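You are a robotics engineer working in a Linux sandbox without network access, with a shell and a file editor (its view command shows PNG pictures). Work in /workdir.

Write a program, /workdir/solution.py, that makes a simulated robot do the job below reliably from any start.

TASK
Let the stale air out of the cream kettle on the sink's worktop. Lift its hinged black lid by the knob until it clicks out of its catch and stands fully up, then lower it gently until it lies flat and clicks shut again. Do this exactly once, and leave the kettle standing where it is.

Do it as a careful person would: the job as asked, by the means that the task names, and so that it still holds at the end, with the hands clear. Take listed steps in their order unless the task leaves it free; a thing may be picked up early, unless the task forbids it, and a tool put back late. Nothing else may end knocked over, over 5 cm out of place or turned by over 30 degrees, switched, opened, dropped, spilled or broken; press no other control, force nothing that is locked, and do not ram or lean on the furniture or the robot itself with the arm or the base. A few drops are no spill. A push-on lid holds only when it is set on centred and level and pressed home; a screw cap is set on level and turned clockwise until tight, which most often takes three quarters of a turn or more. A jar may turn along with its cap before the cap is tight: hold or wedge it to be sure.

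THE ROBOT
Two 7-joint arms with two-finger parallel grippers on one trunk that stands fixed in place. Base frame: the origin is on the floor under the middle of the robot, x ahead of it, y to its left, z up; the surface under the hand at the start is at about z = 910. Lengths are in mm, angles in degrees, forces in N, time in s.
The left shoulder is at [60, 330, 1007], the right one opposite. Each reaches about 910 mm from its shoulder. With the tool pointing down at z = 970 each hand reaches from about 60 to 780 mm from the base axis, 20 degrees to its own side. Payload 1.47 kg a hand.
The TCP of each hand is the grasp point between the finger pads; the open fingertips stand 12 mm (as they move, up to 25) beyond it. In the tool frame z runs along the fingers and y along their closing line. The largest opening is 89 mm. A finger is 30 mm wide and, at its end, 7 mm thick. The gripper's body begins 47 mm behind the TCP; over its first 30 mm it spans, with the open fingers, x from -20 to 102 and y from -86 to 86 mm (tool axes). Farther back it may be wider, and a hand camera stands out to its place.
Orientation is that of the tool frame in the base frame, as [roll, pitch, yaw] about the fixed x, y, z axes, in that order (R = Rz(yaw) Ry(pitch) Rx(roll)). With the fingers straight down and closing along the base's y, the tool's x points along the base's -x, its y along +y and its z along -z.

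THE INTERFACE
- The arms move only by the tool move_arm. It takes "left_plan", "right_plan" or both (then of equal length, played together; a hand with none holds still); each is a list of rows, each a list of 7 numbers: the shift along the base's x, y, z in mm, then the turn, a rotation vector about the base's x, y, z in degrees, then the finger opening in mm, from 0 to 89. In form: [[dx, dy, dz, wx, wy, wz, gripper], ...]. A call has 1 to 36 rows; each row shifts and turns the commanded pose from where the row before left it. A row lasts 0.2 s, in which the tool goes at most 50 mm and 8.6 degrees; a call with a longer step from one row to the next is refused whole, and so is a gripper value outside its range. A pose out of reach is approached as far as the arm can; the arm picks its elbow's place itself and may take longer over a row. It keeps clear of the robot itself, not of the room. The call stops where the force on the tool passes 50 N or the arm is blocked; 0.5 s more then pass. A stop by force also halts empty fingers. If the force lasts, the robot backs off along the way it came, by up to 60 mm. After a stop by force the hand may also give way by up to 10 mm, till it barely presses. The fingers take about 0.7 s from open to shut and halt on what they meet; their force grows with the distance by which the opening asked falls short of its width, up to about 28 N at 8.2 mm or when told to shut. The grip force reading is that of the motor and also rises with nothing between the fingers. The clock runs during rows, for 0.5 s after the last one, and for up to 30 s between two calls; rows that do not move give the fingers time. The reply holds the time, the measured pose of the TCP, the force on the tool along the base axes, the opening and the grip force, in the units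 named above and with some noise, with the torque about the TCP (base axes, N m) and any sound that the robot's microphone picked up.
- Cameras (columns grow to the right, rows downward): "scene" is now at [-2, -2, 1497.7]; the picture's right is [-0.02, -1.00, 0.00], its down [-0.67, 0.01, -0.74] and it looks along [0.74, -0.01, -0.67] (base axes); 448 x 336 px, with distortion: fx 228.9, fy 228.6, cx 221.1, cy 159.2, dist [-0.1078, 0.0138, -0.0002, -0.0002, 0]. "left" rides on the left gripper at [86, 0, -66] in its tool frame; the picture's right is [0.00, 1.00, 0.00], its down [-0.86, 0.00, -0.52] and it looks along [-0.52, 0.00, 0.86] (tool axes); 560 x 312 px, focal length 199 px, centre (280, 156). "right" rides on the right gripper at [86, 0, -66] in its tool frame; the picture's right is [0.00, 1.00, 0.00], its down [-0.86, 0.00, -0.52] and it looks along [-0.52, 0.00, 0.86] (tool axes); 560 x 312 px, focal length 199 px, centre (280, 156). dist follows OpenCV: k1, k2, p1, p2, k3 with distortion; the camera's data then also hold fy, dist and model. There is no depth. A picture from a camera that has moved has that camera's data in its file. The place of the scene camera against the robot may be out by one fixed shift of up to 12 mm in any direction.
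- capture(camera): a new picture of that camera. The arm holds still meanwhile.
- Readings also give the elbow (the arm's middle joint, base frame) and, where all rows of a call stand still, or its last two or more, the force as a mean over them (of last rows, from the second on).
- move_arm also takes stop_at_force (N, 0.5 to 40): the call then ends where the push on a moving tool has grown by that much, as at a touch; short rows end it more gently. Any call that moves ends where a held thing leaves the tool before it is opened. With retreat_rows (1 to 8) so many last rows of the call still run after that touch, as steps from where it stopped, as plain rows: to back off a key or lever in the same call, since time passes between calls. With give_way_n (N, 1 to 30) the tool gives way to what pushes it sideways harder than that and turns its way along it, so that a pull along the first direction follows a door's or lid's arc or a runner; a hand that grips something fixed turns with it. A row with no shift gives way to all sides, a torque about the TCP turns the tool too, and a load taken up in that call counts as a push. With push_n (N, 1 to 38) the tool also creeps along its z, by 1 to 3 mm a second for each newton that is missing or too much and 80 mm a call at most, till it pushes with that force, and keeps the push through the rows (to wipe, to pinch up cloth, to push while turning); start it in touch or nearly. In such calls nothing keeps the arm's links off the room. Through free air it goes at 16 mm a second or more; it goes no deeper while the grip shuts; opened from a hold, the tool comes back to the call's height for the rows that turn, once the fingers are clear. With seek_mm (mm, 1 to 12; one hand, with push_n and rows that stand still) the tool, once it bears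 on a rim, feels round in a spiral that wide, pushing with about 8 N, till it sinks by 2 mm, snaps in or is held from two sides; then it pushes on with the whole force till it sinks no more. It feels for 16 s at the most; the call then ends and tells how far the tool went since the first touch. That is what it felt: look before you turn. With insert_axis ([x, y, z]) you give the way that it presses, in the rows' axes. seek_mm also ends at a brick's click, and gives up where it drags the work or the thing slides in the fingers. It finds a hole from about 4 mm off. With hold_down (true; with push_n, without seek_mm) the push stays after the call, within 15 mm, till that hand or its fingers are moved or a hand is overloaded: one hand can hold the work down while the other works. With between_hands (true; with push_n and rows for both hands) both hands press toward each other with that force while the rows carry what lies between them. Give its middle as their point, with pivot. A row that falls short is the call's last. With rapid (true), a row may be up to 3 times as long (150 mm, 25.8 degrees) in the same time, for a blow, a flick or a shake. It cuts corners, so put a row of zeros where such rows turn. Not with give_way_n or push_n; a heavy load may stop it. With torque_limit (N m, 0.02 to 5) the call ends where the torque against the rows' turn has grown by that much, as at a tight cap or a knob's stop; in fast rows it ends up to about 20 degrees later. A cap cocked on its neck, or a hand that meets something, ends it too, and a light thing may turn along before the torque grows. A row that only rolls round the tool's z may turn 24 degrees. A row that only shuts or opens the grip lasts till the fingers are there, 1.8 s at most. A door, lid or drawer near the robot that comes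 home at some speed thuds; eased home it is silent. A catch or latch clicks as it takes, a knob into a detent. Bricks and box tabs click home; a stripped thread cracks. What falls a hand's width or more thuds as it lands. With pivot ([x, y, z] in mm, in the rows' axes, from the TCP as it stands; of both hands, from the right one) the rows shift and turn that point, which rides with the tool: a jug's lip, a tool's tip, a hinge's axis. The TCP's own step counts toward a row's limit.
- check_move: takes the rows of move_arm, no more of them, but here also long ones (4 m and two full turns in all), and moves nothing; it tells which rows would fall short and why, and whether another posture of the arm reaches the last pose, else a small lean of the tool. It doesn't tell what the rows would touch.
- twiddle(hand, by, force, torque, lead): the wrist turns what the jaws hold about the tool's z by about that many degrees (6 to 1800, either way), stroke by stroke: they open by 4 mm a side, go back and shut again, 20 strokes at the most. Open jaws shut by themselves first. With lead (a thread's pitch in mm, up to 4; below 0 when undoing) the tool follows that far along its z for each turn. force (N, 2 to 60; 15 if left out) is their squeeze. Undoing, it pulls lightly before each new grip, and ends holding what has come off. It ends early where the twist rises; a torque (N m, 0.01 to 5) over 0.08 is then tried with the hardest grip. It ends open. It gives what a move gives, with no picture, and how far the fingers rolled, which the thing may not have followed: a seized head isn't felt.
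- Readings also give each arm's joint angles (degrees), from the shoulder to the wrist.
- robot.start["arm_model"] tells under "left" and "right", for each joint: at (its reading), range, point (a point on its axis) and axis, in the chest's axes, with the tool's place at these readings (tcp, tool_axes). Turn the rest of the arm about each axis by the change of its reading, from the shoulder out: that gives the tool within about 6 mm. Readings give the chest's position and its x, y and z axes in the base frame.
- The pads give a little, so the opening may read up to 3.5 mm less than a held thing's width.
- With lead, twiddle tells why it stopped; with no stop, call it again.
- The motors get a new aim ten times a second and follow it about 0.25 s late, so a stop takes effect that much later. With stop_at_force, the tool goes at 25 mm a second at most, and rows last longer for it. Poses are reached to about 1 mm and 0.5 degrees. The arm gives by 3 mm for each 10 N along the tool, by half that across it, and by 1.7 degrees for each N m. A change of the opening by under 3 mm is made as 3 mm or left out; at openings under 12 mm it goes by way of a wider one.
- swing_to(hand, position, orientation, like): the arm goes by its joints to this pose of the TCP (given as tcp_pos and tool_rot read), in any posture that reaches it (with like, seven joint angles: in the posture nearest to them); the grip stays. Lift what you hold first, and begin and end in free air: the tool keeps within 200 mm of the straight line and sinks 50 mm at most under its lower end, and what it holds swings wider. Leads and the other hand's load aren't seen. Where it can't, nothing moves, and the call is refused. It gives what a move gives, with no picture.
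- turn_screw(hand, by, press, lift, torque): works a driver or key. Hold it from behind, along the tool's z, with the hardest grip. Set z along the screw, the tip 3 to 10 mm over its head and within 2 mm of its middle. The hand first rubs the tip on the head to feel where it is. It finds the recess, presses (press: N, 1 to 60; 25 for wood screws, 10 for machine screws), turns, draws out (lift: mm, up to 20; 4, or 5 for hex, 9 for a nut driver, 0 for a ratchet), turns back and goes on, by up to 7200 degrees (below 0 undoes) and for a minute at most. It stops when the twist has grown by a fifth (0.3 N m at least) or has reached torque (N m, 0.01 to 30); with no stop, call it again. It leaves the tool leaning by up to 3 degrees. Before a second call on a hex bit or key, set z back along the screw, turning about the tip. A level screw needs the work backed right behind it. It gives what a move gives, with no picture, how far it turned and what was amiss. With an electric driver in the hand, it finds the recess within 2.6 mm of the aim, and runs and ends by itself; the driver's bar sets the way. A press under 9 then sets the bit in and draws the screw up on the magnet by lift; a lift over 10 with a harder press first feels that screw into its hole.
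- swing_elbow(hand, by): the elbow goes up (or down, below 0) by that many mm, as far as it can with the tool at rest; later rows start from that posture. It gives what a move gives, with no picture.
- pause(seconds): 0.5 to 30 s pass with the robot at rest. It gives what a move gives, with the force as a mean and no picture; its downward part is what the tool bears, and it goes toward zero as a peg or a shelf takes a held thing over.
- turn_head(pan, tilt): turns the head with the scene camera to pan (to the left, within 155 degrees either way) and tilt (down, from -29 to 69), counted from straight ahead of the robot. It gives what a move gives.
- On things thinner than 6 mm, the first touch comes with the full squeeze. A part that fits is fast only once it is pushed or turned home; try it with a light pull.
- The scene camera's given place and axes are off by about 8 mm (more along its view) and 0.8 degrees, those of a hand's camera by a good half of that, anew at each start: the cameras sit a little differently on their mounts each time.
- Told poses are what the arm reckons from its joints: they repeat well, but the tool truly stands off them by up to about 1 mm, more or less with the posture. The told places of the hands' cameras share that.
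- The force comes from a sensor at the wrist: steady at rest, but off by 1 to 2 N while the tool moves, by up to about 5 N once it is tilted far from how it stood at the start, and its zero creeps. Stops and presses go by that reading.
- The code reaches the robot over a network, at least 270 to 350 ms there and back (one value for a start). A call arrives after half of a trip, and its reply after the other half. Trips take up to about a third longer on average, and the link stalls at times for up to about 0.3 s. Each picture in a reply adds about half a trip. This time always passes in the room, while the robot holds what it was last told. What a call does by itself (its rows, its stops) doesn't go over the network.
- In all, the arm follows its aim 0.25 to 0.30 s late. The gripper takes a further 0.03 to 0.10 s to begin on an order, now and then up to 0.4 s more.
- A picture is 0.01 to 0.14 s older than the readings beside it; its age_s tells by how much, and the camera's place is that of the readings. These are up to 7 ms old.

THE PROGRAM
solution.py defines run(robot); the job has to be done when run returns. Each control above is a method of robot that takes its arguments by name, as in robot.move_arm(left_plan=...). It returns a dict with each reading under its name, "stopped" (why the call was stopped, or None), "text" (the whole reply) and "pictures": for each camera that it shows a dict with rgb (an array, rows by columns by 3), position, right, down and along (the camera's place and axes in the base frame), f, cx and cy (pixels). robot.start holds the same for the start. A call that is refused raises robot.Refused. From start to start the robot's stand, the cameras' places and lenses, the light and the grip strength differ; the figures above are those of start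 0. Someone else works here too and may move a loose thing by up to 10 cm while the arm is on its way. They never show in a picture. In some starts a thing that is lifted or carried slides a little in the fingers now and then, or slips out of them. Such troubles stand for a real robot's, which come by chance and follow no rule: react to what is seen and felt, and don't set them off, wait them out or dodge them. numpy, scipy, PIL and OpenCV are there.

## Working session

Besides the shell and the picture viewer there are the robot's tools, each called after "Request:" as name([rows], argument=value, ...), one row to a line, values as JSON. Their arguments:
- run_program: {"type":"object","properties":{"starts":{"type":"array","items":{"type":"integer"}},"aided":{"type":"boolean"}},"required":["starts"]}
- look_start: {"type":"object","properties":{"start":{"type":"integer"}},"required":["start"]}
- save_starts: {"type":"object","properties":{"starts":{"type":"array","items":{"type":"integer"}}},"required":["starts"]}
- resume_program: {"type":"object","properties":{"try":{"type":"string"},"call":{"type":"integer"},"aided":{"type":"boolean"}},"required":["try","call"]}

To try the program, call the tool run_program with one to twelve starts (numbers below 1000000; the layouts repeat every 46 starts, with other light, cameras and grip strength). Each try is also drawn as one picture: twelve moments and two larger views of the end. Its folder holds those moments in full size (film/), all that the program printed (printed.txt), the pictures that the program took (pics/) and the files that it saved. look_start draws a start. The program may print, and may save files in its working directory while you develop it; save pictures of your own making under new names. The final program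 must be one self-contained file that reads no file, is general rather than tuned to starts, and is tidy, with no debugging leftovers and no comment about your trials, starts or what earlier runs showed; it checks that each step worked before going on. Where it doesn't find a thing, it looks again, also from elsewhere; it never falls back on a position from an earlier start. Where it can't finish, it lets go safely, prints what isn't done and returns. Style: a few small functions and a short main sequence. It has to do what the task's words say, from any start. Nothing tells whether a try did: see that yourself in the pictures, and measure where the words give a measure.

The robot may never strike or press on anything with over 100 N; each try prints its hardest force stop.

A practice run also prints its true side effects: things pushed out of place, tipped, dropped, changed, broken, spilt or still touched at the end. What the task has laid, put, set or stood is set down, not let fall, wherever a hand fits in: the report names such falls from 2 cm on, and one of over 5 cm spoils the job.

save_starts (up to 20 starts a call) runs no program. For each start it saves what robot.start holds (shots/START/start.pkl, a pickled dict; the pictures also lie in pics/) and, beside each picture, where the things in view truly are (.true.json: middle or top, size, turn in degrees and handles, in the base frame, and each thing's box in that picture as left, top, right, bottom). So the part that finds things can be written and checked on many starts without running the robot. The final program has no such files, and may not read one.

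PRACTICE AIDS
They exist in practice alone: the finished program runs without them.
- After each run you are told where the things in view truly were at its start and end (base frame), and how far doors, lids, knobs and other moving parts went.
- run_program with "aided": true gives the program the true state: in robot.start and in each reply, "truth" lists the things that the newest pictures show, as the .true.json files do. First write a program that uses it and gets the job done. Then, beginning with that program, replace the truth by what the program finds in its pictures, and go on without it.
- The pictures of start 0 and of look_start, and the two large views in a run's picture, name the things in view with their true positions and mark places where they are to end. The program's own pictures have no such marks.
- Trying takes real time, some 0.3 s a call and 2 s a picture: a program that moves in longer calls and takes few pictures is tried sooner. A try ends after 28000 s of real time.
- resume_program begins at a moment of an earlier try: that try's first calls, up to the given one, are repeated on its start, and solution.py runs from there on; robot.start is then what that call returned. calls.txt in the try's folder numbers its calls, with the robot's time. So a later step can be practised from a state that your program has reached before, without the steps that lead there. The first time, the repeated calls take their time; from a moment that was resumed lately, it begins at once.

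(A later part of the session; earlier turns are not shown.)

Request:
run_program(starts=[506,507,508,509,510,13820,13821,13822,27630,27635,92040,736034])

```text
start 506: the program ran to its end; ended at 91 s after 43 calls; force stops 0; side effects: none; picture: runs/020_start506/film.png
truly, at the start (base frame, mm): kettle lid middle [599.0, -56.0, 1125.0], turned to -0.0 degrees (shut 0.0, open 82.0); kettle switch middle [501.0, -108.0, 948.0], turned to 0.0 degrees (shut 0.0, open 14.0); kettle middle [598.0, -84.0, 1024.0], turned -90.0 degrees
truly, at the end (base frame, mm): kettle lid middle [599.0, -56.0, 1125.0], turned to -0.0 degrees (shut 0.0, open 82.0); kettle middle [598.0, -84.0, 1024.0], turned -90.0 degrees; kettle switch middle [502.0, -108.0, 948.0], turned to 0.0 degrees (shut 0.0, open 14.0); kettle base middle [598.0, -52.0, 921.0], turned -90.0 degrees; kettle base plug middle [838.0, -190.0, 1070.0], turned -90.0 degrees
truly, parts that move: kettle lid turns from 0 (shut) to 82 (open) degrees: -0 at the start, -0 to 82 on the way, -0 at the end; kettle switch turns from 0 (shut) to 14 (open) degrees: 0 at the start, 0 to 0 on the way, 0 at the end; top sink unit drawer slides from 0 (shut) to 475 (open) mm: 0 at the start, 0 to 0 on the way, 0 at the end
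Done: the lid was fully up and has clicked shut again.

start 507: the program ran to its end; ended at 91 s after 43 calls; force stops 0; side effects: none; picture: runs/020_start507/film.png
truly, at the start (base frame, mm): kettle lid middle [649.0, -56.0, 1125.0], turned to -0.0 degrees (shut 0.0, open 82.0); hand brush middle [378.0, 250.0, 949.0], turned -90.0 degrees; kettle switch middle [551.0, -108.0, 948.0], turned to 0.0 degrees (shut 0.0, open 14.0)
truly, at the end (base frame, mm): kettle lid middle [649.0, -56.0, 1125.0], turned to -0.0 degrees (shut 0.0, open 82.0); kettle middle [648.0, -84.0, 1024.0], turned -90.0 degrees; kettle switch middle [552.0, -108.0, 948.0], turned to 0.0 degrees (shut 0.0, open 14.0); kettle base middle [648.0, -52.0, 921.0], turned -90.0 degrees; hand brush middle [378.0, 250.0, 949.0], turned -90.0 degrees; kettle base plug middle [888.0, -190.0, 1070.0], turned -90.0 degrees
truly, parts that move: kettle lid turns from 0 (shut) to 82 (open) degrees: -0 at the start, -0 to 82 on the way, -0 at the end; kettle switch turns from 0 (shut) to 14 (open) degrees: 0 at the start, 0 to 0 on the way, 0 at the end; top sink unit drawer slides from 0 (shut) to 475 (open) mm: 0 at the start, 0 to 0 on the way, 0 at the end
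Done: the lid was fully up and has clicked shut again.

start 508: the program ran to its end; ended at 94 s after 43 calls; force stops 0; side effects: none; picture: runs/020_start508/film.png
truly, at the start (base frame, mm): kettle lid middle [699.0, -6.0, 1125.0], turned to -0.0 degrees (shut 0.0, open 82.0); hand brush middle [428.0, 299.0, 949.0], turned -90.0 degrees
truly, at the end (base frame, mm): kettle lid middle [698.0, -5.0, 1125.0], turned to -0.0 degrees (shut 0.0, open 82.0); kettle middle [698.0, -33.0, 1024.0], turned -90.0 degrees; kettle switch middle [602.0, -58.0, 948.0], turned to 0.0 degrees (shut 0.0, open 14.0); kettle base middle [698.0, -2.0, 921.0], turned -90.0 degrees; hand brush middle [428.0, 299.0, 949.0], turned -90.0 degrees; kettle base plug middle [938.0, -140.0, 1070.0], turned -90.0 degrees
truly, parts that move: kettle lid turns from 0 (shut) to 82 (open) degrees: -0 at the start, -0 to 82 on the way, -0 at the end; kettle switch turns from 0 (shut) to 14 (open) degrees: 0 at the start, 0 to 0 on the way, 0 at the end; top sink unit drawer slides from 0 (shut) to 475 (open) mm: 0 at the start, 0 to 0 on the way, 0 at the end
Done: the lid was fully up and has clicked shut again.

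start 509: the program ran to its end; ended at 102 s after 47 calls; force stops 0; side effects: none; picture: runs/020_start509/film.png
truly, at the start (base frame, mm): kettle lid middle [649.0, 44.0, 1125.0], turned to -0.0 degrees (shut 0.0, open 82.0); hand brush middle [378.0, 350.0, 949.0], turned -90.0 degrees
truly, at the end (base frame, mm): kettle lid middle [649.0, 46.0, 1125.0], turned to -0.0 degrees (shut 0.0, open 82.0); kettle middle [648.0, 18.0, 1024.0], turned -89.0 degrees; kettle switch middle [552.0, -7.0, 948.0], turned to 0.0 degrees (shut 0.0, open 14.0); hand brush middle [378.0, 350.0, 949.0], turned -90.0 degrees; kettle base middle [648.0, 49.0, 921.0], turned -90.0 degrees; kettle base plug middle [888.0, -90.0, 1070.0], turned -90.0 degrees
truly, parts that move: kettle lid turns from 0 (shut) to 82 (open) degrees: -0 at the start, -0 to 82 on the way, -0 at the end; kettle switch turns from 0 (shut) to 14 (open) degrees: 0 at the start, 0 to 0 on the way, 0 at the end; top sink unit drawer slides from 0 (shut) to 475 (open) mm: 0 at the start, 0 to 0 on the way, 0 at the end
Done: the lid was fully up and has clicked shut again.

start 510: the program ran to its end; ended at 95 s after 44 calls; force stops 0; side effects: none; picture: runs/020_start510/film.png
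truly, at the start (base frame, mm): kettle lid middle [649.0, -6.0, 1125.0], turned to -0.0 degrees (shut 0.0, open 82.0); hand brush middle [378.0, 300.0, 949.0], turned -90.0 degrees; kettle switch middle [551.0, -58.0, 948.0], turned to 0.0 degrees (shut 0.0, open 14.0)
truly, at the end (base frame, mm): kettle lid middle [648.0, -6.0, 1125.0], turned to -0.0 degrees (shut 0.0, open 82.0); kettle middle [648.0, -34.0, 1024.0], turned -90.0 degrees; kettle switch middle [551.0, -58.0, 948.0], turned to 0.0 degrees (shut 0.0, open 14.0); hand brush middle [378.0, 300.0, 949.0], turned -90.0 degrees; kettle base middle [648.0, -2.0, 921.0], turned -90.0 degrees; kettle base plug middle [888.0, -140.0, 1070.0], turned -90.0 degrees
truly, parts that move: kettle lid turns from 0 (shut) to 82 (open) degrees: -0 at the start, -0 to 82 on the way, -0 at the end; kettle switch turns from 0 (shut) to 14 (open) degrees: 0 at the start, 0 to 0 on the way, 0 at the end; top sink unit drawer slides from 0 (shut) to 475 (open) mm: 0 at the start, 0 to 0 on the way, 0 at the end
Done: the lid was fully up and has clicked shut again.

start 13820: the program ran to its end; ended at 90 s after 42 calls; force stops 0; side effects: none; picture: runs/020_start13820/film.png
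truly, at the start (base frame, mm): kettle lid middle [599.0, -55.0, 1125.0], turned to -0.0 degrees (shut 0.0, open 82.0); kettle switch middle [501.0, -107.0, 948.0], turned to 0.0 degrees (shut 0.0, open 14.0); kettle middle [598.0, -83.0, 1024.0], turned -90.0 degrees
truly, at the end (base frame, mm): kettle lid middle [598.0, -55.0, 1125.0], turned to -0.0 degrees (shut 0.0, open 82.0); kettle middle [598.0, -83.0, 1024.0], turned -90.0 degrees; kettle switch middle [502.0, -108.0, 948.0], turned to 0.0 degrees (shut 0.0, open 14.0); kettle base middle [598.0, -52.0, 921.0], turned -90.0 degrees; kettle base plug middle [838.0, -190.0, 1070.0], turned -90.0 degrees
truly, parts that move: kettle lid turns from 0 (shut) to 82 (open) degrees: -0 at the start, -0 to 82 on the way, -0 at the end; kettle switch turns from 0 (shut) to 14 (open) degrees: 0 at the start, 0 to 0 on the way, 0 at the end; top sink unit drawer slides from 0 (shut) to 475 (open) mm: 0 at the start, 0 to 0 on the way, 0 at the end
Done: the lid was fully up and has clicked shut again.

start 13821: the program ran to its end; ended at 100 s after 47 calls; force stops 0; side effects: none; picture: runs/020_start13821/film.png
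truly, at the start (base frame, mm): kettle lid middle [649.0, -56.0, 1125.0], turned to -0.0 degrees (shut 0.0, open 82.0); hand brush middle [378.0, 250.0, 949.0], turned -90.0 degrees; kettle switch middle [551.0, -108.0, 948.0], turned to 0.0 degrees (shut 0.0, open 14.0)
truly, at the end (base frame, mm): kettle lid middle [649.0, -56.0, 1125.0], turned to -0.0 degrees (shut 0.0, open 82.0); kettle middle [649.0, -84.0, 1024.0], turned -90.0 degrees; kettle switch middle [552.0, -108.0, 948.0], turned to 0.0 degrees (shut 0.0, open 14.0); kettle base middle [648.0, -51.0, 921.0], turned -90.0 degrees; hand brush middle [378.0, 250.0, 949.0], turned -90.0 degrees; kettle base plug middle [888.0, -190.0, 1070.0], turned -90.0 degrees
truly, parts that move: kettle lid turns from 0 (shut) to 82 (open) degrees: -0 at the start, -0 to 82 on the way, -0 at the end; kettle switch turns from 0 (shut) to 14 (open) degrees: 0 at the start, 0 to 0 on the way, 0 at the end; top sink unit drawer slides from 0 (shut) to 475 (open) mm: 0 at the start, 0 to 0 on the way, 0 at the end
Done: the lid was fully up and has clicked shut again.

start 13822: the program ran to its end; ended at 94 s after 43 calls; force stops 0; side effects: none; picture: runs/020_start13822/film.png
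truly, at the start (base frame, mm): kettle lid middle [699.0, -6.0, 1125.0], turned to -0.0 degrees (shut 0.0, open 82.0); hand brush middle [428.0, 299.0, 949.0], turned -90.0 degrees
truly, at the end (base frame, mm): kettle lid middle [698.0, -5.0, 1125.0], turned to -0.0 degrees (shut 0.0, open 82.0); kettle middle [698.0, -33.0, 1024.0], turned -90.0 degrees; kettle switch middle [601.0, -58.0, 948.0], turned to 0.0 degrees (shut 0.0, open 14.0); kettle base middle [698.0, -2.0, 921.0], turned -90.0 degrees; hand brush middle [428.0, 299.0, 949.0], turned -90.0 degrees; kettle base plug middle [938.0, -140.0, 1070.0], turned -90.0 degrees
truly, parts that move: kettle lid turns from 0 (shut) to 82 (open) degrees: -0 at the start, -0 to 82 on the way, -0 at the end; kettle switch turns from 0 (shut) to 14 (open) degrees: 0 at the start, 0 to 0 on the way, 0 at the end; top sink unit drawer slides from 0 (shut) to 475 (open) mm: 0 at the start, 0 to 0 on the way, 0 at the end
Done: the lid was fully up and has clicked shut again.

start 27630: the program ran to its end; ended at 90 s after 42 calls; force stops 0; side effects: none; picture: runs/020_start27630/film.png
truly, at the start (base frame, mm): kettle lid middle [649.0, -56.0, 1125.0], turned to -0.0 degrees (shut 0.0, open 82.0); hand brush middle [378.0, 250.0, 949.0], turned -90.0 degrees; kettle switch middle [551.0, -108.0, 948.0], turned to 0.0 degrees (shut 0.0, open 14.0)
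truly, at the end (base frame, mm): kettle lid middle [648.0, -56.0, 1125.0], turned to -0.0 degrees (shut 0.0, open 82.0); kettle middle [648.0, -84.0, 1024.0], turned -90.0 degrees; kettle switch middle [552.0, -109.0, 948.0], turned to 0.0 degrees (shut 0.0, open 14.0); kettle base middle [648.0, -52.0, 921.0], turned -90.0 degrees; hand brush middle [378.0, 250.0, 949.0], turned -90.0 degrees; kettle base plug middle [888.0, -190.0, 1070.0], turned -90.0 degrees
truly, parts that move: kettle lid turns from 0 (shut) to 82 (open) degrees: -0 at the start, -0 to 82 on the way, -0 at the end; kettle switch turns from 0 (shut) to 14 (open) degrees: 0 at the start, 0 to 0 on the way, 0 at the end; top sink unit drawer slides from 0 (shut) to 475 (open) mm: 0 at the start, 0 to 0 on the way, 0 at the end
Done: the lid was fully up and has clicked shut again.

start 27635: the program ran to its end; ended at 88 s after 42 calls; force stops 0; side effects: none; picture: runs/020_start27635/film.png
truly, at the start (base frame, mm): kettle lid middle [649.0, 44.0, 1125.0], turned to -0.0 degrees (shut 0.0, open 82.0); hand brush middle [378.0, 350.0, 949.0], turned -90.0 degrees
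truly, at the end (base frame, mm): kettle lid middle [649.0, 45.0, 1125.0], turned to -0.0 degrees (shut 0.0, open 82.0); kettle middle [648.0, 17.0, 1024.0], turned -90.0 degrees; kettle switch middle [552.0, -8.0, 948.0], turned to 0.0 degrees (shut 0.0, open 14.0); hand brush middle [378.0, 350.0, 949.0], turned -90.0 degrees; kettle base middle [648.0, 48.0, 921.0], turned -90.0 degrees; kettle base plug middle [888.0, -90.0, 1070.0], turned -90.0 degrees
truly, parts that move: kettle lid turns from 0 (shut) to 82 (open) degrees: -0 at the start, -0 to 82 on the way, -0 at the end; kettle switch turns from 0 (shut) to 14 (open) degrees: 0 at the start, 0 to 0 on the way, 0 at the end; top sink unit drawer slides from 0 (shut) to 475 (open) mm: 0 at the start, 0 to 0 on the way, 0 at the end
Done: the lid was fully up and has clicked shut again.

start 92040: the program ran to its end; ended at 92 s after 43 calls; force stops 0; side effects: none; picture: runs/020_start92040/film.png
truly, at the start (base frame, mm): kettle lid middle [649.0, -6.0, 1125.0], turned to -0.0 degrees (shut 0.0, open 82.0); hand brush middle [378.0, 300.0, 949.0], turned -90.0 degrees
truly, at the end (base frame, mm): kettle lid middle [649.0, -6.0, 1125.0], turned to -0.0 degrees (shut 0.0, open 82.0); kettle middle [649.0, -34.0, 1024.0], turned -90.0 degrees; kettle switch middle [552.0, -59.0, 948.0], turned to 0.0 degrees (shut 0.0, open 14.0); hand brush middle [378.0, 300.0, 949.0], turned -90.0 degrees; kettle base middle [648.0, -2.0, 921.0], turned -90.0 degrees; kettle base plug middle [888.0, -140.0, 1070.0], turned -90.0 degrees
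truly, parts that move: kettle lid turns from 0 (shut) to 82 (open) degrees: -0 at the start, -0 to 82 on the way, -0 at the end; kettle switch turns from 0 (shut) to 14 (open) degrees: 0 at the start, 0 to 0 on the way, 0 at the end; top sink unit drawer slides from 0 (shut) to 475 (open) mm: 0 at the start, 0 to 0 on the way, 0 at the end
Done: the lid was fully up and has clicked shut again.

start 736034: the program ran to its end; ended at 93 s after 44 calls; force stops 0; side effects: none; picture: runs/020_start736034/film.png
truly, at the start (base frame, mm): kettle lid middle [699.0, -6.0, 1125.0], turned to -0.0 degrees (shut 0.0, open 82.0); hand brush middle [428.0, 299.0, 949.0], turned -90.0 degrees
truly, at the end (base frame, mm): kettle lid middle [699.0, -6.0, 1125.0], turned to -0.0 degrees (shut 0.0, open 82.0); kettle middle [698.0, -34.0, 1024.0], turned -90.0 degrees; kettle switch middle [602.0, -59.0, 948.0], turned to 0.0 degrees (shut 0.0, open 14.0); kettle base middle [698.0, -2.0, 921.0], turned -90.0 degrees; hand brush middle [428.0, 299.0, 949.0], turned -90.0 degrees; kettle base plug middle [938.0, -140.0, 1070.0], turned -90.0 degrees
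truly, parts that move: kettle lid turns from 0 (shut) to 82 (open) degrees: -0 at the start, -0 to 82 on the way, -0 at the end; kettle switch turns from 0 (shut) to 14 (open) degrees: 0 at the start, 0 to 0 on the way, 0 at the end; top sink unit drawer slides from 0 (shut) to 475 (open) mm: 0 at the start, 0 to 0 on the way, 0 at the end
Done: the lid was fully up and has clicked shut again.
```

View /workdir/runs/019_start46016/film.png

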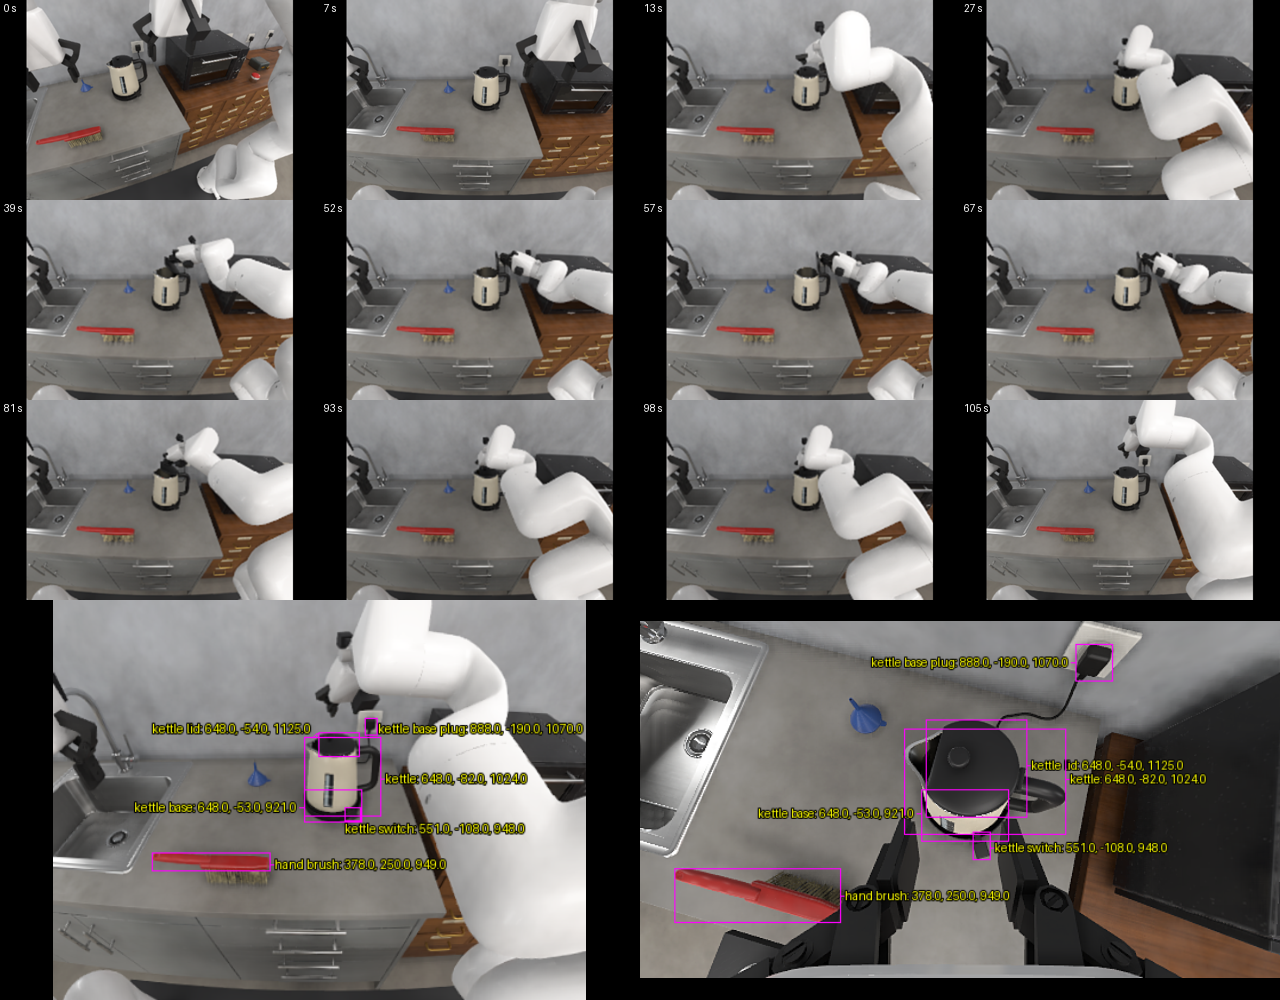

